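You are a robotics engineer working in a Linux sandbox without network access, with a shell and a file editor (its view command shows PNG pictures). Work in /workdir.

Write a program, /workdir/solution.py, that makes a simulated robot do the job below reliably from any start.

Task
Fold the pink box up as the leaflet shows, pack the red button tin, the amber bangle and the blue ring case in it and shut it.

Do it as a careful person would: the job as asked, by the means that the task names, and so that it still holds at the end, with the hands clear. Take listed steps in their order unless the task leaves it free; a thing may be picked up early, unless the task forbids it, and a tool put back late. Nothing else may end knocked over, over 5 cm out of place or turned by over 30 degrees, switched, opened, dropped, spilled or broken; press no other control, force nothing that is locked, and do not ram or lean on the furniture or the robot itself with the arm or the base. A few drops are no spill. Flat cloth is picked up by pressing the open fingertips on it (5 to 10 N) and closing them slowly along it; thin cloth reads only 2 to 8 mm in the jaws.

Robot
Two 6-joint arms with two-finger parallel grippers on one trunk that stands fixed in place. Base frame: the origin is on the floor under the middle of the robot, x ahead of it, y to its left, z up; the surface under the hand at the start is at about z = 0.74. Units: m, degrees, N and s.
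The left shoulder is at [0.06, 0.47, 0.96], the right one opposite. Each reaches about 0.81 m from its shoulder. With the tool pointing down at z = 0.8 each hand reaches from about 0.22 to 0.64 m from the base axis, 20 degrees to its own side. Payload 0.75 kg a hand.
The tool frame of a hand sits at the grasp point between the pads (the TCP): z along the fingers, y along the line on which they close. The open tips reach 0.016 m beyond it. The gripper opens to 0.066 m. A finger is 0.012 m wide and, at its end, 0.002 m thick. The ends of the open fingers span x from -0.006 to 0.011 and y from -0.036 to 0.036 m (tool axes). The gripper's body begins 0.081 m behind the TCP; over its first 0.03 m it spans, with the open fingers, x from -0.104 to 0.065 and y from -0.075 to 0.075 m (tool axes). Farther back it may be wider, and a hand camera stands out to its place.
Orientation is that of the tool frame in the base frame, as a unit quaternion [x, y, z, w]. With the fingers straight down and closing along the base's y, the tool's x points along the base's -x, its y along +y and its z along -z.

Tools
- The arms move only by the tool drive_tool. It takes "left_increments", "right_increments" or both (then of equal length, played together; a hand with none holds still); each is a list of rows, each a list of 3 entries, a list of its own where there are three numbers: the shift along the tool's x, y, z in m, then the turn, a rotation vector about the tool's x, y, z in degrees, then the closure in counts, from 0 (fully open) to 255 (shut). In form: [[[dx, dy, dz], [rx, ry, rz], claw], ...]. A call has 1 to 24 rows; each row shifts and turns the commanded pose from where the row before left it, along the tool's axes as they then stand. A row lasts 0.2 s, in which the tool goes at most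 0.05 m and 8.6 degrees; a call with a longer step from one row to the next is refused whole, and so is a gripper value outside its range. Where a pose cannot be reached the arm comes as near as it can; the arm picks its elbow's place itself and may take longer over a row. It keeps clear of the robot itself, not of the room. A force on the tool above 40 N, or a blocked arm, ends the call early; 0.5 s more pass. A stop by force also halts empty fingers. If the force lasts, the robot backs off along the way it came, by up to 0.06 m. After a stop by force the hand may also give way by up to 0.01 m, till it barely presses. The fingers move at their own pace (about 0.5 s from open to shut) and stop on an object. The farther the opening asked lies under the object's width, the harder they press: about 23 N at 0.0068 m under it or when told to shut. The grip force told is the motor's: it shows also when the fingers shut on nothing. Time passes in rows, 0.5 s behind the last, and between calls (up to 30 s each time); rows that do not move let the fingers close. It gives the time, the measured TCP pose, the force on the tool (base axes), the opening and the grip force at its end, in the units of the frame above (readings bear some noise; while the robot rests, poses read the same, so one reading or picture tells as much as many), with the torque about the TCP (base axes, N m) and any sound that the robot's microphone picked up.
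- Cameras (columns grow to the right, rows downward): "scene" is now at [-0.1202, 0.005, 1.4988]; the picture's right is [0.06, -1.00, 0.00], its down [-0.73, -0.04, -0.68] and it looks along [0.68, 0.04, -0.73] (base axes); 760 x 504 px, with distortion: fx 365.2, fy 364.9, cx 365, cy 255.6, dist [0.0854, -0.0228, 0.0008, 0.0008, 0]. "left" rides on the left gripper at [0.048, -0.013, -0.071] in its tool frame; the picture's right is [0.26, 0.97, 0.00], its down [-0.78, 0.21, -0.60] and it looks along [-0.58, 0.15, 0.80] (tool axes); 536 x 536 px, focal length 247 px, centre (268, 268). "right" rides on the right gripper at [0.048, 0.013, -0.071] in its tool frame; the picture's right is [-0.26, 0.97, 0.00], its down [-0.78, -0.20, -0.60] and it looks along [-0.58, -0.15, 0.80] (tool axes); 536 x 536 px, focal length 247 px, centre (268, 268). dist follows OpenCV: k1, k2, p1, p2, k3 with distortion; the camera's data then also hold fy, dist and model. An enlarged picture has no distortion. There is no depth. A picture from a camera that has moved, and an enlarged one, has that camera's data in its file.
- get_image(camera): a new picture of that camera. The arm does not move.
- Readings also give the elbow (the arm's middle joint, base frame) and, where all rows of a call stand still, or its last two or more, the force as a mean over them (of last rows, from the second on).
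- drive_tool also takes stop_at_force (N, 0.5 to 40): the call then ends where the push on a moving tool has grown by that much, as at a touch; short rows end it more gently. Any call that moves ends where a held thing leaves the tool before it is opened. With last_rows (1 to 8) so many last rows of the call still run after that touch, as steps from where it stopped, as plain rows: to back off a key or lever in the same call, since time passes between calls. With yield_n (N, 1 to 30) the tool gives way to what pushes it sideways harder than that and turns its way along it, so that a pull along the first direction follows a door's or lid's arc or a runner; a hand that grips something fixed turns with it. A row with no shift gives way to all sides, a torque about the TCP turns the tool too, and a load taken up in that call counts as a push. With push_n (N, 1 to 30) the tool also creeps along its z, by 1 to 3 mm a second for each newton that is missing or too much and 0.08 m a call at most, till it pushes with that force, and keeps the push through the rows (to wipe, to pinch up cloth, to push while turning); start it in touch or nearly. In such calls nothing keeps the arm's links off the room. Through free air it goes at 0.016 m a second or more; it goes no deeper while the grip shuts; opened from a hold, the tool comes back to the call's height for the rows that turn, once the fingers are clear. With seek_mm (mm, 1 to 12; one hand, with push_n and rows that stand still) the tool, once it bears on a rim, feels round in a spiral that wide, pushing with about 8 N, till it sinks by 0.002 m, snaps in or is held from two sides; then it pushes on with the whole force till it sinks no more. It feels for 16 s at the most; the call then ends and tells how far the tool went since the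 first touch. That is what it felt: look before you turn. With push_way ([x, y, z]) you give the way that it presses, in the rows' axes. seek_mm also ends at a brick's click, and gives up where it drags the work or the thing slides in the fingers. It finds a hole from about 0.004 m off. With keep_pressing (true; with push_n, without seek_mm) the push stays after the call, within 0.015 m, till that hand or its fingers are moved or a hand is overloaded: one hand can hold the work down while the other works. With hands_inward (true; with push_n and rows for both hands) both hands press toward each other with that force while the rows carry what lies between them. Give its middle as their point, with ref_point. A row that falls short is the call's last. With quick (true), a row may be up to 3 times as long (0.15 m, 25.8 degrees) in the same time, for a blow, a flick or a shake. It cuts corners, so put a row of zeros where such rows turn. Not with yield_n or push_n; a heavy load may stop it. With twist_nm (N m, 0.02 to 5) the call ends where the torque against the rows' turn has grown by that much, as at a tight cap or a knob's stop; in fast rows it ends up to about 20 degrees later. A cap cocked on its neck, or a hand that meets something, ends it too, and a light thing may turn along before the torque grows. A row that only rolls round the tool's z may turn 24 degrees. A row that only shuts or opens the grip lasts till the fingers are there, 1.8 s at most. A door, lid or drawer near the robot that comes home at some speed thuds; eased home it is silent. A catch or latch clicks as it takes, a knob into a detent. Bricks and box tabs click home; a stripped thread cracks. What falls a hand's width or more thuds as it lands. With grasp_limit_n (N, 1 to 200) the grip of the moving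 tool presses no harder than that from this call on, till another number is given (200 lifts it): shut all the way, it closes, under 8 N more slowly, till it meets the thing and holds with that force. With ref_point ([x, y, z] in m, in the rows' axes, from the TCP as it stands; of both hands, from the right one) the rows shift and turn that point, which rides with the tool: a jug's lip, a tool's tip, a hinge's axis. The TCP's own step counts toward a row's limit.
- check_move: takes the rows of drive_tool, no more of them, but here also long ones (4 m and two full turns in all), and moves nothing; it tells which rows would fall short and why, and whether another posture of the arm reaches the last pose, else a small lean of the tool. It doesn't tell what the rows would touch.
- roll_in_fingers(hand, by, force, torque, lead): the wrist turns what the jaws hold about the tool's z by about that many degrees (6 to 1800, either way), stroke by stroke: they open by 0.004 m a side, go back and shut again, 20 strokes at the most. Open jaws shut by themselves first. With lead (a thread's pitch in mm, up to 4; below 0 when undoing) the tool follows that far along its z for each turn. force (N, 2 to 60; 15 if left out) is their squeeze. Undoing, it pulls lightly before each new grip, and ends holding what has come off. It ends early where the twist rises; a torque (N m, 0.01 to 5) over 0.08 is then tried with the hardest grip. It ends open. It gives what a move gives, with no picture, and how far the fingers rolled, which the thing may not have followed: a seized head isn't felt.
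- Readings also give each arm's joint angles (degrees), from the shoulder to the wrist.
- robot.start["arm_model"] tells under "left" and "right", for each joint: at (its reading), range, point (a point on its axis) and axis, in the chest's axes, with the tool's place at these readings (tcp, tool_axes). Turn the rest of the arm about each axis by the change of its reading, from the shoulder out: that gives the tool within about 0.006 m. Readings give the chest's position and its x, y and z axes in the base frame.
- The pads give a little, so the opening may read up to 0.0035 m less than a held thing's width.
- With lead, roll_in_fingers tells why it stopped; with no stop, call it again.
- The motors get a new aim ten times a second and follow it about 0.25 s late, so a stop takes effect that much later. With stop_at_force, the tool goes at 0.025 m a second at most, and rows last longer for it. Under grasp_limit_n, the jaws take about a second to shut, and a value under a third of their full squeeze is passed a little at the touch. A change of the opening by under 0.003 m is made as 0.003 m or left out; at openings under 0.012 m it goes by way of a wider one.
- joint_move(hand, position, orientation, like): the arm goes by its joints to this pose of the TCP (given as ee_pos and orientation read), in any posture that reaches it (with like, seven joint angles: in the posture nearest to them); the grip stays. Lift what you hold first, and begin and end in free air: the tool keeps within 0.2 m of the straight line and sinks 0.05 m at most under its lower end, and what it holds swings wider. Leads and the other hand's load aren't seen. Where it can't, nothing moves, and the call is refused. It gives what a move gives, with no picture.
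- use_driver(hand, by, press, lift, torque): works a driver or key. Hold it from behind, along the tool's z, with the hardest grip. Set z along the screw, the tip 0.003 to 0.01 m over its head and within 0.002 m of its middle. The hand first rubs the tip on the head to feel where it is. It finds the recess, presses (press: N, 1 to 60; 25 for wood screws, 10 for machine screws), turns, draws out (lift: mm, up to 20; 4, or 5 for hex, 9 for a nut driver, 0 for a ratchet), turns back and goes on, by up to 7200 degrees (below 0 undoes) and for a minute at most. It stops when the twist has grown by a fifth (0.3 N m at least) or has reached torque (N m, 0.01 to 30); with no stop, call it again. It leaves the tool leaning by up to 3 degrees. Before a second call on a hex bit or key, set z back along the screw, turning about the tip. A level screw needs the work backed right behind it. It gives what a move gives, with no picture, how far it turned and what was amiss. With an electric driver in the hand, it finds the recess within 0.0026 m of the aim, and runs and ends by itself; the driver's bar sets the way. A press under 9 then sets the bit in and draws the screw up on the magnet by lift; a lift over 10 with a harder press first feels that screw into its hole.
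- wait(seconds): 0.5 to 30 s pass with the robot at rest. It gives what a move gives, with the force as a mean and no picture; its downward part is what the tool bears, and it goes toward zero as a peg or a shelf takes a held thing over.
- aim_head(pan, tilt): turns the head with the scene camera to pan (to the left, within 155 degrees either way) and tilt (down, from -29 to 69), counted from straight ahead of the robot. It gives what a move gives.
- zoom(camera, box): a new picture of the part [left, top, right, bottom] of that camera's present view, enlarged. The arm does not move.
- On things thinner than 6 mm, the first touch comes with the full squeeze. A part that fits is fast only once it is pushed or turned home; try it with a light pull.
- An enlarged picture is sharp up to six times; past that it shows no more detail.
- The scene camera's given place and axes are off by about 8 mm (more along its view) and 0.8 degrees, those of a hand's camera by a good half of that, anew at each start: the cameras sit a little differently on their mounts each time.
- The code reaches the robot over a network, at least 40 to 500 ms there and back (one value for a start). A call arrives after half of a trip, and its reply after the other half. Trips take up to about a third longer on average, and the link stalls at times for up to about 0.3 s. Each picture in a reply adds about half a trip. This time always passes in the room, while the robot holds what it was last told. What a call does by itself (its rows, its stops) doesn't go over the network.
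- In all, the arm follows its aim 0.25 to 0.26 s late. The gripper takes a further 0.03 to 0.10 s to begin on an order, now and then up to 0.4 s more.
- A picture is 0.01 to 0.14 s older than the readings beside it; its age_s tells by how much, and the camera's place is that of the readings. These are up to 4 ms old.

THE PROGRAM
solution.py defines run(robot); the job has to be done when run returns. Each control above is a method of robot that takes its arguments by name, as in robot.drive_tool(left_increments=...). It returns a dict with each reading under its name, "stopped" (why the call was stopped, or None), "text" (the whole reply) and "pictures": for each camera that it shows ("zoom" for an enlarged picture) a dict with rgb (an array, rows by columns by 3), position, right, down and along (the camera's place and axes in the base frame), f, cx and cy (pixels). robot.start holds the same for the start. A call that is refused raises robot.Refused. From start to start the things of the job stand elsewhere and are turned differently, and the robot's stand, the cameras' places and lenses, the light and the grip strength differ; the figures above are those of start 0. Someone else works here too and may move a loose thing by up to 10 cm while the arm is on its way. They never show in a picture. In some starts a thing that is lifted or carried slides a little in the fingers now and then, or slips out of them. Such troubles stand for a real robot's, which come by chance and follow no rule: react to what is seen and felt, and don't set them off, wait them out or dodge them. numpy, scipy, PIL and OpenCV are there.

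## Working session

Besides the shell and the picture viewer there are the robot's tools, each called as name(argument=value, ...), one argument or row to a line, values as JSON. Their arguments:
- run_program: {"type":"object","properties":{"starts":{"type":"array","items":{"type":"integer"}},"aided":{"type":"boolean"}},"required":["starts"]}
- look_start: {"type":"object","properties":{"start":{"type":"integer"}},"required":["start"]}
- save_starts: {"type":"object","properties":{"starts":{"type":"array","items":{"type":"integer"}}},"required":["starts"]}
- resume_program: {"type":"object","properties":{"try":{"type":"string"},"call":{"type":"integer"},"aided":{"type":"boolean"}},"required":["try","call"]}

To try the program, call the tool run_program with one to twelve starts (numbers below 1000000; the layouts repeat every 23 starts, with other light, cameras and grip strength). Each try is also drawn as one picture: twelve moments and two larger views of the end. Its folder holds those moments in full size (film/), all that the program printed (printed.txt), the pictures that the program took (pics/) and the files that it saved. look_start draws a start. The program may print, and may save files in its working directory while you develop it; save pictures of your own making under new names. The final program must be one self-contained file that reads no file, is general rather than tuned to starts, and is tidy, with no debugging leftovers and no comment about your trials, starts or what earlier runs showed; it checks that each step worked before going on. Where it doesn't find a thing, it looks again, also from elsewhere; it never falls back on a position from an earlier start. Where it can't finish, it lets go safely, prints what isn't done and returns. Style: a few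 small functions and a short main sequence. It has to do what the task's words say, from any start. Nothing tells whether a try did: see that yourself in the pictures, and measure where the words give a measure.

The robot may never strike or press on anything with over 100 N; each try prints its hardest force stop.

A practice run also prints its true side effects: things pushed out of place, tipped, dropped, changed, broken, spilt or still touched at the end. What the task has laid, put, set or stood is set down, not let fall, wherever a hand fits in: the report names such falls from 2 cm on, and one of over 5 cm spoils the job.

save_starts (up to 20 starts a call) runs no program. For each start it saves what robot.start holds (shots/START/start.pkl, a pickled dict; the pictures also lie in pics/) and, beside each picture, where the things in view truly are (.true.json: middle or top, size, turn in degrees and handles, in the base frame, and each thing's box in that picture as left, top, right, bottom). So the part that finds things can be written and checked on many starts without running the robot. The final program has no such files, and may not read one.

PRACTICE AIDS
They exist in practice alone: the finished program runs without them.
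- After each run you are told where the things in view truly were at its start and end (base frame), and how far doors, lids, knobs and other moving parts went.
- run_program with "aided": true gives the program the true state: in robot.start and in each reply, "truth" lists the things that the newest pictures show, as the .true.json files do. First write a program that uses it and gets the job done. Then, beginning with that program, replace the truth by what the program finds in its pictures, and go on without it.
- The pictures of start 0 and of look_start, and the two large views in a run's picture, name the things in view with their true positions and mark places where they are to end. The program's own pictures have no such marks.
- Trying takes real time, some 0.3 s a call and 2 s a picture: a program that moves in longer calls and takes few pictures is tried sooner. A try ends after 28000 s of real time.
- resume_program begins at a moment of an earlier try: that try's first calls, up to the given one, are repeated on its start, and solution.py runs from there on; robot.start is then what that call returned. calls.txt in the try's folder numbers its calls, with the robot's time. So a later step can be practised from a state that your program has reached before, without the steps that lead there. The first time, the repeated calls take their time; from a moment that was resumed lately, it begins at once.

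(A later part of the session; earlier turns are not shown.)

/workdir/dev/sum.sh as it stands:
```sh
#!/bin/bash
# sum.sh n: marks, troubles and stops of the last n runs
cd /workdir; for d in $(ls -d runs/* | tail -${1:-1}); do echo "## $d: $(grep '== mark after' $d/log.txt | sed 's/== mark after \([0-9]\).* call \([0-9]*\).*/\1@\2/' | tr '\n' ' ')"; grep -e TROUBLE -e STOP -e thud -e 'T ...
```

run_program(
  starts=[26,32,30,31,33,34,46,47],
  aided=true,
)

```text
start 26: the program ran to its end; ended at 2293 s after 968 calls; force stops 0; side effects: none; picture: runs/097_start26/film.png
truly, at the start (base frame, m): pink box middle [0.356, -0.045, 0.741], turned -170.0 degrees; red button tin middle [0.507, 0.164, 0.749], turned -46.0 degrees; pink box inside top [0.357, -0.047, 0.742], turned -170.0 degrees; amber bangle middle [0.285, 0.196, 0.749], turned 30.0 degrees; blue ring case middle [0.37, 0.267, 0.752], turned 160.0 degrees; pink box inner wall middle [0.328, 0.112, 0.741], turned to -0.0 degrees (shut 90.0, open 0.0); pink box wall top middle [0.333, 0.084, 0.741], turned to -0.0 degrees (shut 90.0, open 0.0); pink box front wall middle [0.338, 0.055, 0.741], turned to -0.0 degrees (shut 90.0, open 0.0); pink box left front ear middle [0.449, 0.075, 0.741], turned to -0.0 degrees (shut 90.0, open 0.0); pink box right side middle [0.246, -0.065, 0.741], turned to -0.0 degrees (shut 90.0, open 0.0); small folded orange t-shirt middle [0.34, 0.435, 0.771], turned -89.0 degrees; pink box right front ear middle [0.228, 0.035, 0.741], turned to -0.0 degrees (shut 90.0, open 0.0); pink box right back ear middle [0.264, -0.165, 0.741], turned to 0.0 degrees (shut 90.0, open 0.0); small folded blue t-shirt middle [0.343, 0.439, 0.75], turned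 -91.0 degrees; pink box back wall middle [0.374, -0.146, 0.741], turned to -0.0 degrees (shut 90.0, open 0.0); pink box left side middle [0.467, -0.025, 0.741], turned to -0.0 degrees (shut 90.0, open 0.0)
truly, at the end (base frame, m): pink box middle [0.361, -0.038, 0.741], turned 179.0 degrees; blue ring case middle [0.403, -0.02, 0.755], turned 179.0 degrees; small folded orange t-shirt middle [0.34, 0.435, 0.771], turned -89.0 degrees; small folded blue t-shirt middle [0.343, 0.439, 0.75], turned -91.0 degrees; pink box wall top middle [0.362, 0.035, 0.794], turned to 83.4 degrees (shut 90.0, open 0.0); pink box right front ear middle [0.305, 0.036, 0.767], turned to 89.6 degrees (shut 90.0, open 0.0); pink box front wall middle [0.362, 0.038, 0.768], turned to 89.5 degrees (shut 90.0, open 0.0); pink box right back ear middle [0.302, -0.11, 0.767], turned to 89.5 degrees (shut 90.0, open 0.0); pink box lid flap middle [0.362, 0.028, 0.776], turned to 88.9 degrees (shut 90.0, open 0.0); pink box inner wall middle [0.362, 0.032, 0.769], turned to 95.8 degrees (shut 90.0, open 0.0); pink box back wall middle [0.36, -0.115, 0.768], turned to 87.5 degrees (shut 90.0, open 0.0)
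truly, parts that move: pink box inner wall turns from 90 (shut) to 0 (open) degrees: -0 at the start, -0 to 105.4 on the way, 95.8 at the end; pink box wall top turns from 90 (shut) to 0 (open) degrees: -0 at the start, -0.1 to 100.3 on the way, 83.4 at the end; pink box front wall turns from 90 (shut) to 0 (open) degrees: -0 at the start, -2.2 to 90.6 on the way, 89.5 at the end; pink box left front ear turns from 90 (shut) to 0 (open) degrees: -0 at the start, -27.6 to 149.7 on the way, 89.6 at the end; pink box right side turns from 90 (shut) to 0 (open) degrees: -0 at the start, -0 to 139.8 on the way, 89.9 at the end; pink box right front ear turns from 90 (shut) to 0 (open) degrees: -0 at the start, -12.4 to 150.5 on the way, 89.6 at the end; pink box right back ear turns from 90 (shut) to 0 (open) degrees: 0 at the start, -12.3 to 149.6 on the way, 89.5 at the end; pink box back wall turns from 90 (shut) to 0 (open) degrees: -0 at the start, -0.8 to 90.5 on the way, 87.5 at the end

start 32: the program ran to its end; ended at 1221 s after 545 calls; force stops 0; side effects: flat box lid is still touched; flat box right dust is still touched; picture: runs/097_start32/film.png
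truly, at the start (base frame, m): pink box middle [0.479, -0.169, 0.741], turned -150.0 degrees; red button tin middle [0.591, 0.023, 0.749], turned 149.0 degrees; pink box inside top [0.48, -0.17, 0.742], turned -150.0 degrees; amber bangle middle [0.391, 0.116, 0.749], turned 139.0 degrees; blue ring case middle [0.587, 0.188, 0.752], turned 14.0 degrees; pink box inner wall middle [0.399, -0.031, 0.741], turned to -0.0 degrees (shut 90.0, open 0.0); pink box right front ear middle [0.331, -0.138, 0.741], turned to -0.0 degrees (shut 90.0, open 0.0); pink box wall top middle [0.413, -0.056, 0.741], turned to -0.0 degrees (shut 90.0, open 0.0); pink box front wall middle [0.428, -0.081, 0.741], turned to -0.0 degrees (shut 90.0, open 0.0); pink box right side middle [0.382, -0.226, 0.741], turned to -0.0 degrees (shut 90.0, open 0.0); pink box left front ear middle [0.525, -0.024, 0.741], turned to -0.0 degrees (shut 90.0, open 0.0); small folded orange t-shirt middle [0.44, 0.385, 0.771], turned -89.0 degrees; pink box right back ear middle [0.434, -0.313, 0.741], turned to 0.0 degrees (shut 90.0, open 0.0); small folded blue t-shirt middle [0.443, 0.39, 0.75], turned -91.0 degrees; pink box back wall middle [0.531, -0.257, 0.741], turned to -0.0 degrees (shut 90.0, open 0.0); pink box left side middle [0.577, -0.112, 0.741], turned to -0.0 degrees (shut 90.0, open 0.0)
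truly, at the end (base frame, m): pink box middle [0.488, -0.522, 1.056], turned 92.0 degrees; red button tin middle [0.491, 0.236, 0.749], turned -121.0 degrees; pink box inside top [0.487, -0.521, 1.057], turned 92.0 degrees; amber bangle middle [0.39, 0.19, 0.749], turned 140.0 degrees; blue ring case middle [0.587, 0.188, 0.752], turned 14.0 degrees; pink box right lid wing middle [0.284, -0.464, 0.975], turned to 22.5 degrees (shut 90.0, open 0.0); pink box lid middle [0.29, -0.512, 1.064], turned to -3.5 degrees (shut 90.0, open 0.0); pink box lid flap middle [0.196, -0.512, 1.066], turned to 0.1 degrees (shut 90.0, open 0.0); pink box right back ear middle [0.415, -0.467, 1.018], turned to 84.9 degrees (shut 90.0, open 0.0); pink box back wall middle [0.387, -0.514, 1.062], turned to -2.0 degrees (shut 90.0, open 0.0); pink box left lid wing middle [0.288, -0.555, 1.157], turned to 0.1 degrees (shut 90.0, open 0.0); pink box left back ear middle [0.418, -0.515, 1.124], turned to 86.3 degrees (shut 90.0, open 0.0); pink box right side middle [0.49, -0.462, 0.988], turned to 89.2 degrees (shut 90.0, open 0.0); pink box left side middle [0.493, -0.534, 1.146], turned to 89.4 degrees (shut 90.0, open 0.0); small folded orange t-shirt middle [0.44, 0.385, 0.771], turned -89.0 degrees; pink box right front ear middle [0.563, -0.481, 1.01], turned to 89.6 degrees (shut 90.0, open 0.0)
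truly, parts that move: pink box inner wall turns from 90 (shut) to 0 (open) degrees: -0 at the start, -0 to 103.5 on the way, 96.4 at the end; pink box right front ear turns from 90 (shut) to 0 (open) degrees: -0 at the start, -30.2 to 149.7 on the way, 89.6 at the end; pink box wall top turns from 90 (shut) to 0 (open) degrees: -0 at the start, -0.1 to 98.5 on the way, 82.7 at the end; pink box front wall turns from 90 (shut) to 0 (open) degrees: -0 at the start, -2 to 90.5 on the way, 89.5 at the end; pink box right side turns from 90 (shut) to 0 (open) degrees: -0 at the start, -0 to 149.1 on the way, 89.2 at the end; pink box left front ear turns from 90 (shut) to 0 (open) degrees: -0 at the start, -26.2 to 148.7 on the way, 89.6 at the end; pink box right back ear turns from 90 (shut) to 0 (open) degrees: 0 at the start, -30.1 to 149.8 on the way, 84.9 at the end; pink box back wall turns from 90 (shut) to 0 (open) degrees: -0 at the start, -2 to 2.7 on the way, -2 at the end

start 30: the program ran to its end; ended at 1817 s after 794 calls; force stops 0; side effects: none; picture: runs/097_start30/film.png
truly, at the start (base frame, m): pink box middle [0.395, -0.124, 0.741], turned 153.0 degrees; red button tin middle [0.482, 0.183, 0.749], turned -37.0 degrees; pink box inside top [0.394, -0.126, 0.742], turned 153.0 degrees; amber bangle middle [0.603, 0.213, 0.749], turned 78.0 degrees; blue ring case middle [0.323, 0.161, 0.752], turned 178.0 degrees; pink box back wall middle [0.348, -0.215, 0.741], turned to -0.0 degrees (shut 90.0, open 0.0); pink box front wall middle [0.441, -0.034, 0.741], turned to -0.0 degrees (shut 90.0, open 0.0); pink box right side middle [0.295, -0.072, 0.741], turned to -0.0 degrees (shut 90.0, open 0.0); pink box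 left side middle [0.495, -0.176, 0.741], turned to -0.0 degrees (shut 90.0, open 0.0); pink box wall top middle [0.455, -0.008, 0.741], turned to -0.0 degrees (shut 90.0, open 0.0); pink box right back ear middle [0.248, -0.163, 0.741], turned to 0.0 degrees (shut 90.0, open 0.0); pink box left back ear middle [0.448, -0.266, 0.741], turned to 0.0 degrees (shut 90.0, open 0.0); pink box right front ear middle [0.342, 0.018, 0.741], turned to -0.0 degrees (shut 90.0, open 0.0); pink box left front ear middle [0.541, -0.085, 0.741], turned to -0.0 degrees (shut 90.0, open 0.0); pink box inner wall middle [0.468, 0.018, 0.741], turned to -0.0 degrees (shut 90.0, open 0.0); pink box lid middle [0.303, -0.301, 0.741], turned to -0.0 degrees (shut 90.0, open 0.0)
truly, at the end (base frame, m): pink box middle [0.359, -0.038, 0.741], turned 179.0 degrees; blue ring case middle [0.404, -0.019, 0.755], turned 89.0 degrees; small folded orange t-shirt middle [0.39, 0.435, 0.771], turned -89.0 degrees; small folded blue t-shirt middle [0.393, 0.439, 0.75], turned -91.0 degrees; pink box wall top middle [0.36, 0.035, 0.794], turned to 92.7 degrees (shut 90.0, open 0.0); pink box right front ear middle [0.303, 0.036, 0.768], turned to 89.6 degrees (shut 90.0, open 0.0); pink box front wall middle [0.36, 0.038, 0.768], turned to 89.5 degrees (shut 90.0, open 0.0); pink box right back ear middle [0.3, -0.11, 0.768], turned to 89.5 degrees (shut 90.0, open 0.0); pink box inner wall middle [0.36, 0.032, 0.768], turned to 86.5 degrees (shut 90.0, open 0.0); pink box lid flap middle [0.36, 0.028, 0.773], turned to 87.9 degrees (shut 90.0, open 0.0); pink box back wall middle [0.358, -0.114, 0.768], turned to 87.6 degrees (shut 90.0, open 0.0)
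truly, parts that move: pink box back wall turns from 90 (shut) to 0 (open) degrees: -0 at the start, -0.8 to 90.5 on the way, 87.6 at the end; pink box front wall turns from 90 (shut) to 0 (open) degrees: -0 at the start, -2 to 90.6 on the way, 89.5 at the end; pink box right side turns from 90 (shut) to 0 (open) degrees: -0 at the start, -0 to 147.5 on the way, 89.5 at the end; pink box left side turns from 90 (shut) to 0 (open) degrees: -0 at the start, -0 to 141.5 on the way, 89.5 at the end; pink box wall top turns from 90 (shut) to 0 (open) degrees: -0 at the start, -0.2 to 100.1 on the way, 92.7 at the end; pink box right back ear turns from 90 (shut) to 0 (open) degrees: 0 at the start, -28 to 149.4 on the way, 89.5 at the end; pink box left back ear turns from 90 (shut) to 0 (open) degrees: 0 at the start, -7.4 to 150.9 on the way, 89.5 at the end; pink box right front ear turns from 90 (shut) to 0 (open) degrees: -0 at the start, -28 to 149.5 on the way, 89.6 at the end

start 31: the program ran to its end; ended at 1569 s after 733 calls; force stops 0; side effects: none; picture: runs/097_start31/film.png
truly, at the start (base frame, m): pink box middle [0.379, -0.226, 0.741], turned 172.0 degrees; red button tin middle [0.475, 0.165, 0.749], turned 167.0 degrees; pink box inside top [0.379, -0.227, 0.742], turned 172.0 degrees; amber bangle middle [0.492, 0.082, 0.749], turned 175.0 degrees; blue ring case middle [0.333, 0.042, 0.752], turned 116.0 degrees; small folded orange t-shirt middle [0.39, 0.335, 0.771], turned -89.0 degrees; pink box right front ear middle [0.281, -0.109, 0.741], turned to -0.0 degrees (shut 90.0, open 0.0); pink box inner wall middle [0.401, -0.067, 0.741], turned to -0.0 degrees (shut 90.0, open 0.0); pink box right side middle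 [0.267, -0.21, 0.741], turned to -0.0 degrees (shut 90.0, open 0.0); pink box front wall middle [0.393, -0.124, 0.741], turned to -0.0 degrees (shut 90.0, open 0.0); pink box wall top middle [0.397, -0.096, 0.741], turned to -0.0 degrees (shut 90.0, open 0.0); small folded blue t-shirt middle [0.393, 0.34, 0.75], turned -91.0 degrees; pink box right back ear middle [0.254, -0.311, 0.741], turned to 0.0 degrees (shut 90.0, open 0.0); pink box back wall middle [0.365, -0.327, 0.741], turned to -0.0 degrees (shut 90.0, open 0.0); pink box left front ear middle [0.504, -0.14, 0.741], turned to -0.0 degrees (shut 90.0, open 0.0); pink box left side middle [0.49, -0.241, 0.741], turned to -0.0 degrees (shut 90.0, open 0.0)
truly, at the end (base frame, m): pink box middle [0.408, -0.012, 0.741], turned -177.0 degrees; red button tin middle [0.475, 0.165, 0.749], turned 167.0 degrees; pink box inside top [0.408, -0.013, 0.743], turned -177.0 degrees; amber bangle middle [0.551, 0.27, 0.749], turned 174.0 degrees; blue ring case middle [0.33, 0.186, 0.752], turned 148.0 degrees; small folded orange t-shirt middle [0.39, 0.335, 0.771], turned -89.0 degrees; small folded blue t-shirt middle [0.393, 0.34, 0.75], turned -91.0 degrees; pink box lid flap middle [0.424, -0.304, 0.741], turned to 0.1 degrees (shut 90.0, open 0.0); pink box right lid wing middle [0.317, -0.22, 0.741], turned to 0.0 degrees (shut 90.0, open 0.0); pink box lid middle [0.419, -0.211, 0.741], turned to 0.0 degrees (shut 90.0, open 0.0); pink box wall top middle [0.404, 0.061, 0.794], turned to 82.0 degrees (shut 90.0, open 0.0); pink box right front ear middle [0.347, 0.058, 0.768], turned to 89.6 degrees (shut 90.0, open 0.0); pink box front wall middle [0.404, 0.064, 0.768], turned to 89.5 degrees (shut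 90.0, open 0.0); pink box inner wall middle [0.404, 0.058, 0.769], turned to 97.1 degrees (shut 90.0, open 0.0); pink box left front ear middle [0.461, 0.064, 0.768], turned to 89.6 degrees (shut 90.0, open 0.0); pink box right back ear middle [0.355, -0.09, 0.768], turned to 84.7 degrees (shut 90.0, open 0.0)
truly, parts that move: pink box right front ear turns from 90 (shut) to 0 (open) degrees: -0 at the start, -7.8 to 151 on the way, 89.6 at the end; pink box inner wall turns from 90 (shut) to 0 (open) degrees: -0 at the start, -0 to 106.4 on the way, 97.1 at the end; pink box right side turns from 90 (shut) to 0 (open) degrees: -0 at the start, -0 to 139.7 on the way, 89.7 at the end; pink box front wall turns from 90 (shut) to 0 (open) degrees: -0 at the start, -1.8 to 90.5 on the way, 89.5 at the end; pink box wall top turns from 90 (shut) to 0 (open) degrees: -0 at the start, -0.1 to 98.6 on the way, 82 at the end; pink box right back ear turns from 90 (shut) to 0 (open) degrees: 0 at the start, -7.8 to 150.2 on the way, 84.7 at the end; pink box back wall turns from 90 (shut) to 0 (open) degrees: -0 at the start, -0.7 to 3.2 on the way, -0 at the end; pink box left front ear turns from 90 (shut) to 0 (open) degrees: -0 at the start, -10.4 to 149.5 on the way, 89.6 at the end

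start 33: the program ran to its end; ended at 1781 s after 815 calls; force stops 0; side effects: none; picture: runs/097_start33/film.png
truly, at the start (base frame, m): pink box middle [0.334, -0.114, 0.741], turned 170.0 degrees; red button tin middle [0.309, 0.134, 0.749], turned 148.0 degrees; pink box inside top [0.334, -0.116, 0.742], turned 170.0 degrees; amber bangle middle [0.544, 0.18, 0.749], turned -74.0 degrees; blue ring case middle [0.415, 0.18, 0.752], turned -21.0 degrees; pink box front wall middle [0.352, -0.014, 0.741], turned to -0.0 degrees (shut 90.0, open 0.0); pink box right side middle [0.223, -0.094, 0.741], turned to -0.0 degrees (shut 90.0, open 0.0); pink box back wall middle [0.316, -0.214, 0.741], turned to -0.0 degrees (shut 90.0, open 0.0); pink box left side middle [0.445, -0.134, 0.741], turned to -0.0 degrees (shut 90.0, open 0.0); pink box wall top middle [0.358, 0.015, 0.741], turned to -0.0 degrees (shut 90.0, open 0.0); pink box right front ear middle [0.242, 0.006, 0.741], turned to -0.0 degrees (shut 90.0, open 0.0); pink box left front ear middle [0.463, -0.034, 0.741], turned to -0.0 degrees (shut 90.0, open 0.0); pink box inner wall middle [0.363, 0.043, 0.741], turned to -0.0 degrees (shut 90.0, open 0.0); pink box right back ear middle [0.205, -0.194, 0.741], turned to 0.0 degrees (shut 90.0, open 0.0); pink box left back ear middle [0.426, -0.234, 0.741], turned to 0.0 degrees (shut 90.0, open 0.0); pink box lid middle [0.298, -0.31, 0.741], turned to -0.0 degrees (shut 90.0, open 0.0)
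truly, at the end (base frame, m): pink box middle [0.358, -0.035, 0.741], turned 179.0 degrees; blue ring case middle [0.405, -0.019, 0.755], turned -1.0 degrees; small folded orange t-shirt middle [0.39, 0.435, 0.771], turned -89.0 degrees; small folded blue t-shirt middle [0.393, 0.44, 0.75], turned -91.0 degrees; pink box wall top middle [0.359, 0.038, 0.794], turned to 83.1 degrees (shut 90.0, open 0.0); pink box right front ear middle [0.302, 0.039, 0.768], turned to 89.6 degrees (shut 90.0, open 0.0); pink box front wall middle [0.359, 0.041, 0.768], turned to 89.5 degrees (shut 90.0, open 0.0); pink box right back ear middle [0.299, -0.107, 0.768], turned to 89.5 degrees (shut 90.0, open 0.0); pink box inner wall middle [0.359, 0.035, 0.769], turned to 96.1 degrees (shut 90.0, open 0.0); pink box lid flap middle [0.359, 0.031, 0.773], turned to 87.8 degrees (shut 90.0, open 0.0); pink box back wall middle [0.357, -0.112, 0.768], turned to 87.6 degrees (shut 90.0, open 0.0)
truly, parts that move: pink box front wall turns from 90 (shut) to 0 (open) degrees: -0 at the start, -1.9 to 90.5 on the way, 89.5 at the end; pink box right side turns from 90 (shut) to 0 (open) degrees: -0 at the start, -0 to 144.1 on the way, 89.5 at the end; pink box back wall turns from 90 (shut) to 0 (open) degrees: -0 at the start, -0.6 to 90.5 on the way, 87.6 at the end; pink box left side turns from 90 (shut) to 0 (open) degrees: -0 at the start, -0 to 143.9 on the way, 89.4 at the end; pink box wall top turns from 90 (shut) to 0 (open) degrees: -0 at the start, -0.1 to 98.3 on the way, 83.1 at the end; pink box right front ear turns from 90 (shut) to 0 (open) degrees: -0 at the start, -16.8 to 150.7 on the way, 89.6 at the end; pink box left front ear turns from 90 (shut) to 0 (open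) degrees: -0 at the start, -12.1 to 149.8 on the way, 89.6 at the end; pink box inner wall turns from 90 (shut) to 0 (open) degrees: -0 at the start, -0 to 107.7 on the way, 96.1 at the end

start 34: the program ran to its end; ended at 1896 s after 769 calls; force stops 0; side effects: none; picture: runs/097_start34/film.png
truly, at the start (base frame, m): pink box middle [0.398, -0.001, 0.741], turned 150.0 degrees; red button tin middle [0.265, 0.164, 0.749], turned 130.0 degrees; pink box inside top [0.397, -0.003, 0.742], turned 150.0 degrees; amber bangle middle [0.626, 0.319, 0.749], turned -151.0 degrees; blue ring case middle [0.347, 0.337, 0.752], turned 178.0 degrees; pink box right back ear middle [0.25, -0.034, 0.741], turned to 0.0 degrees (shut 90.0, open 0.0); pink box right side middle [0.3, 0.054, 0.741], turned to -0.0 degrees (shut 90.0, open 0.0); pink box back wall middle [0.348, -0.09, 0.741], turned to -0.0 degrees (shut 90.0, open 0.0); pink box right lid wing middle [0.209, -0.128, 0.741], turned to 0.0 degrees (shut 90.0, open 0.0); pink box right front ear middle [0.35, 0.143, 0.741], turned to -0.0 degrees (shut 90.0, open 0.0); pink box lid middle [0.299, -0.175, 0.741], turned to -0.0 degrees (shut 90.0, open 0.0); small folded orange t-shirt middle [0.39, 0.535, 0.771], turned -89.0 degrees; pink box front wall middle [0.448, 0.087, 0.741], turned to -0.0 degrees (shut 90.0, open 0.0); pink box inner wall middle [0.477, 0.138, 0.741], turned to -0.0 degrees (shut 90.0, open 0.0); pink box wall top middle [0.462, 0.113, 0.741], turned to -0.0 degrees (shut 90.0, open 0.0); small folded blue t-shirt middle [0.393, 0.539, 0.75], turned -91.0 degrees
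truly, at the end (base frame, m): pink box middle [0.354, -0.039, 0.741], turned 179.0 degrees; blue ring case middle [0.398, -0.02, 0.755], turned 179.0 degrees; small folded orange t-shirt middle [0.39, 0.535, 0.771], turned -89.0 degrees; small folded blue t-shirt middle [0.393, 0.539, 0.75], turned -91.0 degrees; pink box wall top middle [0.355, 0.034, 0.794], turned to 82.1 degrees (shut 90.0, open 0.0); pink box right front ear middle [0.298, 0.034, 0.768], turned to 89.6 degrees (shut 90.0, open 0.0); pink box right back ear middle [0.295, -0.111, 0.768], turned to 89.5 degrees (shut 90.0, open 0.0); pink box front wall middle [0.355, 0.036, 0.768], turned to 89.5 degrees (shut 90.0, open 0.0); pink box back wall middle [0.353, -0.116, 0.768], turned to 87.6 degrees (shut 90.0, open 0.0); pink box lid flap middle [0.355, 0.026, 0.775], turned to 88.4 degrees (shut 90.0, open 0.0); pink box inner wall middle [0.355, 0.03, 0.769], turned to 97.0 degrees (shut 90.0, open 0.0)
truly, parts that move: pink box right back ear turns from 90 (shut) to 0 (open) degrees: 0 at the start, -3.4 to 149.9 on the way, 89.5 at the end; pink box right side turns from 90 (shut) to 0 (open) degrees: -0 at the start, -0 to 137.5 on the way, 89.3 at the end; pink box back wall turns from 90 (shut) to 0 (open) degrees: -0 at the start, -0.8 to 90.5 on the way, 87.6 at the end; pink box right lid wing turns from 90 (shut) to 0 (open) degrees: 0 at the start, 0 to 153 on the way, 90.2 at the end; pink box right front ear turns from 90 (shut) to 0 (open) degrees: -0 at the start, -3.4 to 149.6 on the way, 89.6 at the end; pink box lid turns from 90 (shut) to 0 (open) degrees: -0 at the start, -0.3 to 91.2 on the way, 91.2 at the end; pink box front wall turns from 90 (shut) to 0 (open) degrees: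 -0 at the start, -1.3 to 90.7 on the way, 89.5 at the end; pink box inner wall turns from 90 (shut) to 0 (open) degrees: -0 at the start, -0 to 106.7 on the way, 97 at the end

start 46: the program ran to its end; ended at 1868 s after 824 calls; force stops 0; side effects: none; picture: runs/097_start46/film.png
truly, at the start (base frame, m): pink box middle [0.363, -0.2, 0.741], turned -179.0 degrees; red button tin middle [0.335, 0.09, 0.749], turned -156.0 degrees; pink box inside top [0.363, -0.202, 0.742], turned -179.0 degrees; amber bangle middle [0.49, 0.152, 0.749], turned -136.0 degrees; blue ring case middle [0.355, 0.227, 0.752], turned 24.0 degrees; pink box front wall middle [0.362, -0.098, 0.741], turned to -0.0 degrees (shut 90.0, open 0.0); pink box wall top middle [0.361, -0.069, 0.741], turned to -0.0 degrees (shut 90.0, open 0.0); pink box inner wall middle [0.361, -0.041, 0.741], turned to -0.0 degrees (shut 90.0, open 0.0); pink box right front ear middle [0.249, -0.1, 0.741], turned to -0.0 degrees (shut 90.0, open 0.0); pink box right side middle [0.251, -0.202, 0.741], turned to -0.0 degrees (shut 90.0, open 0.0); pink box left front ear middle [0.474, -0.097, 0.741], turned to -0.0 degrees (shut 90.0, open 0.0); pink box left side middle [0.476, -0.199, 0.741], turned to -0.0 degrees (shut 90.0, open 0.0); pink box back wall middle [0.365, -0.302, 0.741], turned to -0.0 degrees (shut 90.0, open 0.0); pink box right back ear middle [0.253, -0.304, 0.741], turned to 0.0 degrees (shut 90.0, open 0.0); small folded orange t-shirt middle [0.34, 0.385, 0.771], turned -89.0 degrees; pink box left back ear middle [0.477, -0.3, 0.741], turned to 0.0 degrees (shut 90.0, open 0.0)
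truly, at the end (base frame, m): pink box middle [0.363, -0.029, 0.741], turned 180.0 degrees; red button tin middle [0.325, -0.015, 0.752], turned -154.0 degrees; pink box inside top [0.363, -0.031, 0.742], turned 180.0 degrees; amber bangle middle [0.37, -0.066, 0.751], turned -133.0 degrees; blue ring case middle [0.405, -0.009, 0.755], turned 89.0 degrees; small folded orange t-shirt middle [0.34, 0.385, 0.771], turned -89.0 degrees; small folded blue t-shirt middle [0.343, 0.389, 0.75], turned -91.0 degrees; pink box wall top middle [0.363, 0.044, 0.794], turned to 82.1 degrees (shut 90.0, open 0.0); pink box right front ear middle [0.306, 0.044, 0.768], turned to 89.6 degrees (shut 90.0, open 0.0); pink box front wall middle [0.363, 0.047, 0.768], turned to 89.5 degrees (shut 90.0, open 0.0); pink box inner wall middle [0.363, 0.041, 0.769], turned to 97.0 degrees (shut 90.0, open 0.0); pink box lid flap middle [0.363, 0.037, 0.771], turned to 89.1 degrees (shut 90.0, open 0.0); pink box right back ear middle [0.305, -0.102, 0.768], turned to 89.6 degrees (shut 90.0, open 0.0); pink box back wall middle [0.363, -0.105, 0.768], turned to 89.2 degrees (shut 90.0, open 0.0); pink box left back ear middle [0.421, -0.102, 0.768], turned to 89.6 degrees (shut 90.0, open 0.0)
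truly, parts that move: pink box front wall turns from 90 (shut) to 0 (open) degrees: -0 at the start, -1.8 to 90.6 on the way, 89.5 at the end; pink box wall top turns from 90 (shut) to 0 (open) degrees: -0 at the start, -0.1 to 99.6 on the way, 82.1 at the end; pink box inner wall turns from 90 (shut) to 0 (open) degrees: -0 at the start, -0 to 106.4 on the way, 97 at the end; pink box right front ear turns from 90 (shut) to 0 (open) degrees: -0 at the start, -5.9 to 150.3 on the way, 89.6 at the end; pink box right side turns from 90 (shut) to 0 (open) degrees: -0 at the start, -0 to 138.8 on the way, 89.4 at the end; pink box left front ear turns from 90 (shut) to 0 (open) degrees: -0 at the start, -25 to 149.9 on the way, 89.6 at the end; pink box left side turns from 90 (shut) to 0 (open) degrees: -0 at the start, -0 to 146.4 on the way, 89.2 at the end; pink box back wall turns from 90 (shut) to 0 (open) degrees: -0 at the start, -0.8 to 90.5 on the way, 89.2 at the end

start 47: the program ran to its end; ended at 1791 s after 798 calls; force stops 0; side effects: none; picture: runs/097_start47/film.png
truly, at the start (base frame, m): pink box middle [0.304, -0.015, 0.741], turned -170.0 degrees; red button tin middle [0.305, 0.264, 0.749], turned 89.0 degrees; pink box inside top [0.304, -0.017, 0.742], turned -170.0 degrees; amber bangle middle [0.473, 0.141, 0.749], turned -92.0 degrees; blue ring case middle [0.476, 0.233, 0.752], turned -130.0 degrees; pink box back wall middle [0.321, -0.116, 0.741], turned to -0.0 degrees (shut 90.0, open 0.0); pink box right side middle [0.193, -0.035, 0.741], turned to -0.0 degrees (shut 90.0, open 0.0); pink box front wall middle [0.286, 0.085, 0.741], turned to -0.0 degrees (shut 90.0, open 0.0); pink box right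 back ear middle [0.211, -0.135, 0.741], turned to 0.0 degrees (shut 90.0, open 0.0); pink box left side middle [0.415, 0.004, 0.741], turned to -0.0 degrees (shut 90.0, open 0.0); pink box right front ear middle [0.175, 0.066, 0.741], turned to -0.0 degrees (shut 90.0, open 0.0); pink box wall top middle [0.281, 0.114, 0.741], turned to -0.0 degrees (shut 90.0, open 0.0); pink box left back ear middle [0.432, -0.096, 0.741], turned to 0.0 degrees (shut 90.0, open 0.0); pink box inner wall middle [0.276, 0.142, 0.741], turned to -0.0 degrees (shut 90.0, open 0.0); pink box left front ear middle [0.397, 0.105, 0.741], turned to -0.0 degrees (shut 90.0, open 0.0); small folded orange t-shirt middle [0.34, 0.435, 0.771], turned -89.0 degrees
truly, at the end (base frame, m): pink box middle [0.358, -0.034, 0.741], turned 179.0 degrees; blue ring case middle [0.406, -0.011, 0.755], turned -91.0 degrees; small folded orange t-shirt middle [0.34, 0.435, 0.771], turned -89.0 degrees; small folded blue t-shirt middle [0.343, 0.439, 0.75], turned -91.0 degrees; pink box wall top middle [0.36, 0.039, 0.794], turned to 82.4 degrees (shut 90.0, open 0.0); pink box right front ear middle [0.303, 0.041, 0.768], turned to 89.6 degrees (shut 90.0, open 0.0); pink box front wall middle [0.36, 0.042, 0.768], turned to 89.5 degrees (shut 90.0, open 0.0); pink box right back ear middle [0.299, -0.105, 0.768], turned to 89.8 degrees (shut 90.0, open 0.0); pink box inner wall middle [0.36, 0.036, 0.769], turned to 96.8 degrees (shut 90.0, open 0.0); pink box lid flap middle [0.36, 0.033, 0.769], turned to 89.2 degrees (shut 90.0, open 0.0); pink box back wall middle [0.356, -0.109, 0.768], turned to 90.2 degrees (shut 90.0, open 0.0)
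truly, parts that move: pink box back wall turns from 90 (shut) to 0 (open) degrees: -0 at the start, -0.9 to 90.5 on the way, 90.2 at the end; pink box right side turns from 90 (shut) to 0 (open) degrees: -0 at the start, -0 to 139.6 on the way, 89.6 at the end; pink box front wall turns from 90 (shut) to 0 (open) degrees: -0 at the start, -1.7 to 90.8 on the way, 89.5 at the end; pink box right back ear turns from 90 (shut) to 0 (open) degrees: 0 at the start, -7.6 to 149.8 on the way, 89.8 at the end; pink box left side turns from 90 (shut) to 0 (open) degrees: -0 at the start, -0 to 144.2 on the way, 89.3 at the end; pink box right front ear turns from 90 (shut) to 0 (open) degrees: -0 at the start, -7.6 to 150.6 on the way, 89.6 at the end; pink box wall top turns from 90 (shut) to 0 (open) degrees: -0 at the start, -0.1 to 98.3 on the way, 82.4 at the end; pink box left back ear turns from 90 (shut) to 0 (open) degrees: 0 at the start, -18.6 to 149.9 on the way, 89.8 at the end
```

```bash
cd /workdir && dev/sum.sh 8; echo; tail -45 runs/097_start32/log.txt | cut -c1-130; echo; tail -30 runs/097_start31/log.txt | cut -c1-150
```

```text
## runs/097_start26: 0@22 1@25 2@57 3@319 4@407 5@486 6@865 7@924 8@968 
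## runs/097_start30: 0@22 1@25 2@65 3@263 4@356 5@440 6@683 7@747 8@794 
## runs/097_start31: 0@22 1@49 2@81 3@297 4@376 5@465 
<run_path>.Trouble: the near wing panel does not stay up
## runs/097_start32: 0@22 1@49 2@91 3@294 4@377 5@466 
505 TROUBLE the box is not to be seen as it should be 
510 TROUBLE the box is not to be seen as it should be 
515 TROUBLE the box is not to be seen as it should be 
520 TROUBLE the box is not to be seen as it should be 
525 TROUBLE the box is not to be seen as it should be 
530 TROUBLE the box is not to be seen as it should be 
535 TROUBLE the box is not to be seen as it should be 
540 TROUBLE the box is not to be seen as it should be 
545 TROUBLE the box is not to be seen as it should be 
<run_path>.Trouble: the near wing panel does not stay up
## runs/097_start33: 0@22 1@38 2@62 3@285 4@381 5@464 6@693 7@768 8@815 
728 TROUBLE the red button tin is not in the fingers 
## runs/097_start34: 0@22 1@25 2@65 3@280 4@363 5@452 6@666 7@724 8@769 
## runs/097_start46: 0@22 1@49 2@73 3@306 4@390 5@482 6@700 7@779 8@824 
## runs/097_start47: 0@22 1@37 2@69 3@252 4@337 5@417 6@686 7@749 8@798 

511 measured 0 0.00 0.000 <nW 88/22> at[394 -14   0]  box[  94 -514  312]-89 61
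513 measured 94 0.63 0.369 <nW 102/22> at[ 477 -696   -1]  box[ 11 169 312]-88 62
515 measured 45 0.65 0.340 <front 107/90> <top 68/83> <inner 115/96> <far 108/89> <fFE 98/90> <fBE 104/86> <near 42/89> <nFE 77/90
515 TROUBLE the box is not to be seen as it should be  box[  94 -512  313]-89 63
516 measured 0 0.00 0.000 <nW 60/22> at[394 -14   0]  box[  94 -510  314]-88 64
518 measured 91 0.63 0.360 <nW 106/22> at[ 477 -696    0]  box[ 11 173 315]-88 65
520 measured 45 0.64 0.329 <front 107/90> <top 58/83> <inner 58/96> <far 108/89> <fFE 98/90> <fBE 104/86> <near 42/89> <nFE 63/90>
520 TROUBLE the box is not to be seen as it should be  box[  94 -508  316]-88 66
521 measured 0 0.00 0.000 <nW 60/22> at[394 -14   0]  box[  94 -508  316]-88 66
523 measured 88 0.62 0.357 <nW 88/22> at[ 477 -697    0]  box[ 11 175 316]-88 66
525 measured 46 0.64 0.336 <front 107/90> <top 34/83> <inner 50/96> <far 108/89> <fFE 98/90> <fBE 104/86> <near 47/89> <nFE 69/90>
525 TROUBLE the box is not to be seen as it should be  box[  94 -508  316]-88 66
526 measured 0 0.00 0.000 <nW 60/22> at[394 -14   0]  box[  94 -508  316]-88 66
528 measured 90 0.62 0.357 <nW 104/22> at[ 478 -697    0]  box[ 10 175 316]-88 66
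530 measured 44 0.64 0.329 <front 107/90> <top 52/83> <inner 56/96> <far 108/89> <fFE 98/90> <fBE 104/86> <near 42/89> <nFE 67/90>
530 TROUBLE the box is not to be seen as it should be  box[  94 -508  316]-88 66
531 measured 0 0.00 0.000 <nW 86/22> at[394 -14   0]  box[  94 -508  316]-88 66
533 measured 89 0.62 0.356 <nW 110/22> at[ 478 -697    0]  box[ 10 175 316]-88 66
535 measured 45 0.64 0.333 <front 107/90> <top 68/83> <inner 50/96> <far 108/89> <fFE 98/90> <fBE 104/86> <near 44/89> <nFE 79/90>
535 TROUBLE the box is not to be seen as it should be  box[  94 -508  316]-88 66
536 measured 0 0.00 0.000 <nW 104/22> at[394 -14   0]  box[  94 -508  316]-88 66
538 measured 89 0.62 0.356 <nW 110/22> at[ 478 -697    0]  box[ 10 175 316]-88 66
540 measured 47 0.64 0.333 <front 107/90> <top 54/83> <inner 56/96> <far 108/89> <fFE 98/90> <fBE 104/86> <near 44/89> <nFE 67/90>
540 TROUBLE the box is not to be seen as it should be  box[  94 -508  316]-88 66
541 measured 0 0.00 0.000 <nW 76/22> at[394 -14   0]  box[  94 -508  316]-88 66
543 measured 89 0.62 0.356 <nW 104/22> at[ 478 -697    0]  box[ 10 175 316]-88 66
545 measured 46 0.64 0.329 <front 107/90> <top 40/83> <inner 68/96> <far 108/89> <fFE 98/90> <fBE 104/86> <near 42/89> <nFE 69/90>
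545 TROUBLE the box is not to be seen as it should be  box[  94 -508  316]-88 66
687, in main
    def main(g): steps(g)
                 ~~~~~^^^
  File "solution.py", line 1681, in steps
    STEPS[i][1](g); g.mark(f'after {i} {STEPS[i][0]}')
    ~~~~~~~~~~~^^^
  File "solution.py", line 1136, in fold_wings_and_flap
    fold_up(g, "near wing", (0.395, -0.01), -0.214, 0.0443, 1, 160, 88)
    ~~~~~~~^^^^^^^^^^^^^^^^^^^^^^^^^^^^^^^^^^^^^^^^^^^^^^^^^^^^^^^^^^^^
  File "solution.py", line 1126, in fold_up
    g.until(stands, stroke, f"the {name} panel does not stay up", tries=9)
    ~~~~~~~^^^^^^^^^^^^^^^^^^^^^^^^^^^^^^^^^^^^^^^^^^^^^^^^^^^^^^^^^^^^^^^
  File "solution.py", line 887, in until
    raise Trouble(failure)
<run_path>.Trouble: the near wing panel does not stay up

== mark end call 545 t 1162.5

714 felt    r [-130.4 -214.7   -0.9] F[-17.  -7.  22.] op65/7  box[ 1 -3  1]-1 
715 felt    r [-107.4 -213.4    3.1] F[ 1. -1. -0.] op62/0  box[ 5 -2  1]2 
717  b-2.2 x-8 r [-106.1 -212.8    0.9] F[-8. -4. 32.] op50/4  box[ 5 -2  1]2 
719  b-2.2 x-8 r [-106.  -212.9    1.1] F[-8. -4. 27.] op37/4  box[ 5 -2  1]2 
720  b-0.2 x-8 r [-104.1 -212.7    1.1] F[-5. -4. 23.] op28/9  box[ 5 -1  1]2 
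721  b3.8 x-4 r [ -94.8 -212.8    2.4] F[ 0. -1. 16.] op19/1  box[ 5 -1  1]2 
722  b12.0 x-6 r [ -92.6 -212.8    4.4] F[-5. -2. 24.] op17/0  box[ 5 -1  1]2 
723  b21.0 x-7 r [ -91.3 -213.     6.8] F[-5. -2. 21.] op16/0  box[ 5 -1  1]2 
724  b30.0 x-8 r [ -89.8 -212.9    9. ] F[-5. -2. 20.] op16/0  box[ 5 -1  1]2 
725  b38.0 x-8 r [ -88.4 -213.1   10.6] F[-5. -2. 19.] op16/0  box[ 5 -1  1]2 
726  b46.0 x-8 r [ -86.5 -212.9   12.1] F[-4. -1. 17.] op15/0  box[ 5 -1  1]2 
727 held     box[ 5 -1  1]2 
733 measured 479 0.97 0.000 <nW 0/0> at[408  -8   4]  box[ 0 -4  1]-1 
687, in main
    def main(g): steps(g)
                 ~~~~~^^^
  File "solution.py", line 1681, in steps
    STEPS[i][1](g); g.mark(f'after {i} {STEPS[i][0]}')
    ~~~~~~~~~~~^^^
  File "solution.py", line 1136, in fold_wings_and_flap
    fold_up(g, "near wing", (0.395, -0.01), -0.214, 0.0443, 1, 160, 88)
    ~~~~~~~^^^^^^^^^^^^^^^^^^^^^^^^^^^^^^^^^^^^^^^^^^^^^^^^^^^^^^^^^^^^
  File "solution.py", line 1126, in fold_up
    g.until(stands, stroke, f"the {name} panel does not stay up", tries=9)
    ~~~~~~~^^^^^^^^^^^^^^^^^^^^^^^^^^^^^^^^^^^^^^^^^^^^^^^^^^^^^^^^^^^^^^^
  File "solution.py", line 887, in until
    raise Trouble(failure)
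<run_path>.Trouble: the near wing panel does not stay up

== mark end call 733 t 1569.3
```

```bash
cd /workdir && awk '$1+0>=466 && $1+0<=502' runs/097_start32/log.txt | cut -c1-125; echo ======; awk '$1+0>=465 && $1+0<=560' runs/097_start31/log.txt | cut -c1-125
```

```text
466 measured 350 0.95 0.000 <fBE 86/86> <nBE 84/85> at[ 328 -102    1]  box[ 1 -1  1]-0 
467 measured 356 0.96 0.000  at[ 328 -102    1]  box[ 1 -1  1]-0 
476 measured 450 0.97 0.000  at[394 -14   0]  box[ 3 -1  1]-0 
477 measured 468 0.97 0.000 <nW 1/0> at[394 -14   0]  box[ 3 -1  1]-0 
480 felt    r [-132.  -214.2    0. ] F[ 1.  1. 11.] op63/0  box[ 3 -1  1]-0 
482 felt    r [-135.  -215.8   -0.3] F[1. 1. 3.] op63/0  box[ 3 -1  1]-0 
483 felt    r [-123.2 -216.7   -0.2] F[-3. -0.  4.] op63/0  box[ 3 -1  1]1 
485  b-2.0 x5 r [-123.8 -218.    -0. ] F[ 5.  4. 20.] op60/11  box[ 3 -1  1]1 
487  b-2.0 x5 r [-123.7 -218.6    0.4] F[ 3.  2. 17.] op51/9  box[ 3 -1  1]1 
488  b-0.0 x7 r [-123.5 -219.     1.7] F[ 4.  2. 19.] op51/8 nW=2.6 box[ 3 -1  1]1 
489  b4.0 x7 r [-123.5 -219.1    5.2] F[ 3.  2. 20.] op51/8 nW=7.3 box[ 2 -1  1]1 
490  b12.0 x6 r [-121.8 -219.2   12. ] F[ 0.  1. 23.] op50/9 nW=16 box[ 2 -1  1]1 
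491  b21.0 x2 r [-119.5 -219.    18.9] F[-4.  0. 24.] op50/7 nW=25 box[ 2 -1  1]1 
492  b30.0 x-2 r [-115.4 -219.1   25.8] F[-3. -1. 23.] op49/6 nW=35 box[ 2 -1  1]1 
493  b38.0 x-4 r [-111.4 -219.    30.5] F[-5. -0. 19.] op46/6 nW=43 box[ 2 -1  1]1 
494  b46.0 x-5 r [-108.6 -218.9   33.2] F[-8. -2. 17.] op42/6 nW=48 box[ 2 -1  1]1 
495 held     box[ 3 -1  1]1 
501 measured 0 0.00 0.000 <nW 84/23> at[394 -14   0] nW=23 lid=-3.2 box[  92 -513  310]-89 61
======
465 measured 414 0.92 0.000 <fBE 85/85> <nBE 84/85> at[ 326 -109   -1]  box[-2 -4  1]-0 
466 measured 417 0.92 0.000  at[ 326 -109   -1]  box[-2 -4  1]-0 
475 measured 456 0.97 0.000  at[395 -12   0]  box[ 0 -4  1]-0 
476 measured 447 0.97 0.000 <nW 0/0> at[395 -12   0]  box[ 0 -4  1]-0 
482 felt    r [-133.1 -215.1   -0.6] F[-1. -2.  9.] op63/0  box[ 0 -4  1]-0 
484 felt    r [-134.8 -216.1   -0.6] F[0. 1. 6.] op63/0  box[ 0 -4  1]-0 
485 felt    r [-132.8 -215.4   -0.9] F[-17.  -5.  19.] op66/8  box[ 0 -4  1]-0 
486 felt    r [-112.6 -213.6    2.9] F[ 0. -1. -1.] op62/0  box[ 4 -3  1]2 
488  b-2.2 x-8 r [-112.8 -214.9    1.3] F[-4. -0. 30.] op48/2  box[ 4 -3  1]2 
490  b-2.2 x-8 r [-112.6 -214.6    1.2] F[-7. -3. 22.] op33/2  box[ 4 -3  1]2 
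491  b-0.2 x-0 r [-110.1 -214.4    1.3] F[ 0. -1. 11.] op22/4  box[ 4 -3  1]2 
491 held     box[ 4 -3  1]2 
497 measured 391 0.97 0.000 <nW -0/0> at[372 -20  -1]  box[-1 -3  1]-1 
498 measured 396 0.97 0.000  at[371 -20  -1]  box[ 0 -3  1]-1 
508 measured 456 0.97 0.000  at[396  -9  -1]  box[ 0 -4  1]-0 
511 felt    r [-132.  -214.3   -0.6] F[-1. -1. 12.] op63/0  box[ 0 -4  1]-0 
513 felt    r [-133.  -214.7   -0.6] F[1. 1. 6.] op63/0  box[ 0 -4  1]-0 
514 felt    r [-131.4 -214.    -0.9] F[-15.  -6.  19.] op66/6  box[ 0 -4  1]-0 
515 felt    r [-111.2 -213.4    2.4] F[-1. -1. -1.] op63/0  box[ 4 -2  1]2 
517  b-2.0 x-8 r [-111.3 -213.3    1.2] F[-4. -2. 33.] op49/2  box[ 4 -2  1]2 
519  b-2.0 x-8 r [-111.2 -212.8    1.3] F[-6. -4. 22.] op34/2  box[ 4 -2  1]2 
520  b-0.0 x-1 r [-105.7 -213.     1.5] F[ 0. -0. 12.] op21/1  box[ 4 -2  1]2 
520 held     box[ 4 -2  1]2 
526 measured 402 0.97 0.000 <nW -0/0> at[379 -13  -1]  box[ 0 -3  1]-1 
527 measured 421 0.97 0.000  at[379 -13  -1]  box[ 0 -3  1]-1 
537 measured 452 0.97 0.000  at[396 -10   0]  box[ 0 -4  1]-0 
543 felt    r [-131.3 -215.1   -0.7] F[-1. -1. 12.] op63/0  box[ 0 -4  1]-0 
545 felt    r [-133.2 -215.8   -0.6] F[1. 1. 6.] op63/0  box[ 0 -4  1]-0 
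546 felt    r [-131.2 -214.9   -0.8] F[-15.  -7.  18.] op66/6  box[ 0 -4  1]-0 
547 felt    r [-110.3 -213.8    2.8] F[-1.  0. -0.] op63/0  box[ 4 -2  1]2 
549  b-1.9 x-8 r [-111.  -213.7    1.1] F[-4. -4. 30.] op50/2  box[ 4 -2  1]2 
551  b-1.9 x-8 r [-111.1 -213.6    1.3] F[-6. -4. 23.] op35/2  box[ 4 -2  1]2 
552  b0.1 x2 r [-105.1 -214.2    1.3] F[ 1. -1.  9.] op24/4  box[ 3 -3  1]1 
552 held     box[ 3 -3  1]1 
558 measured 397 0.97 0.000 <nW 0/0> at[377 -17  -1]  box[ 0 -3  1]-1 
559 measured 406 0.97 0.000  at[377 -17  -1]  box[ 0 -3  1]-1 
```

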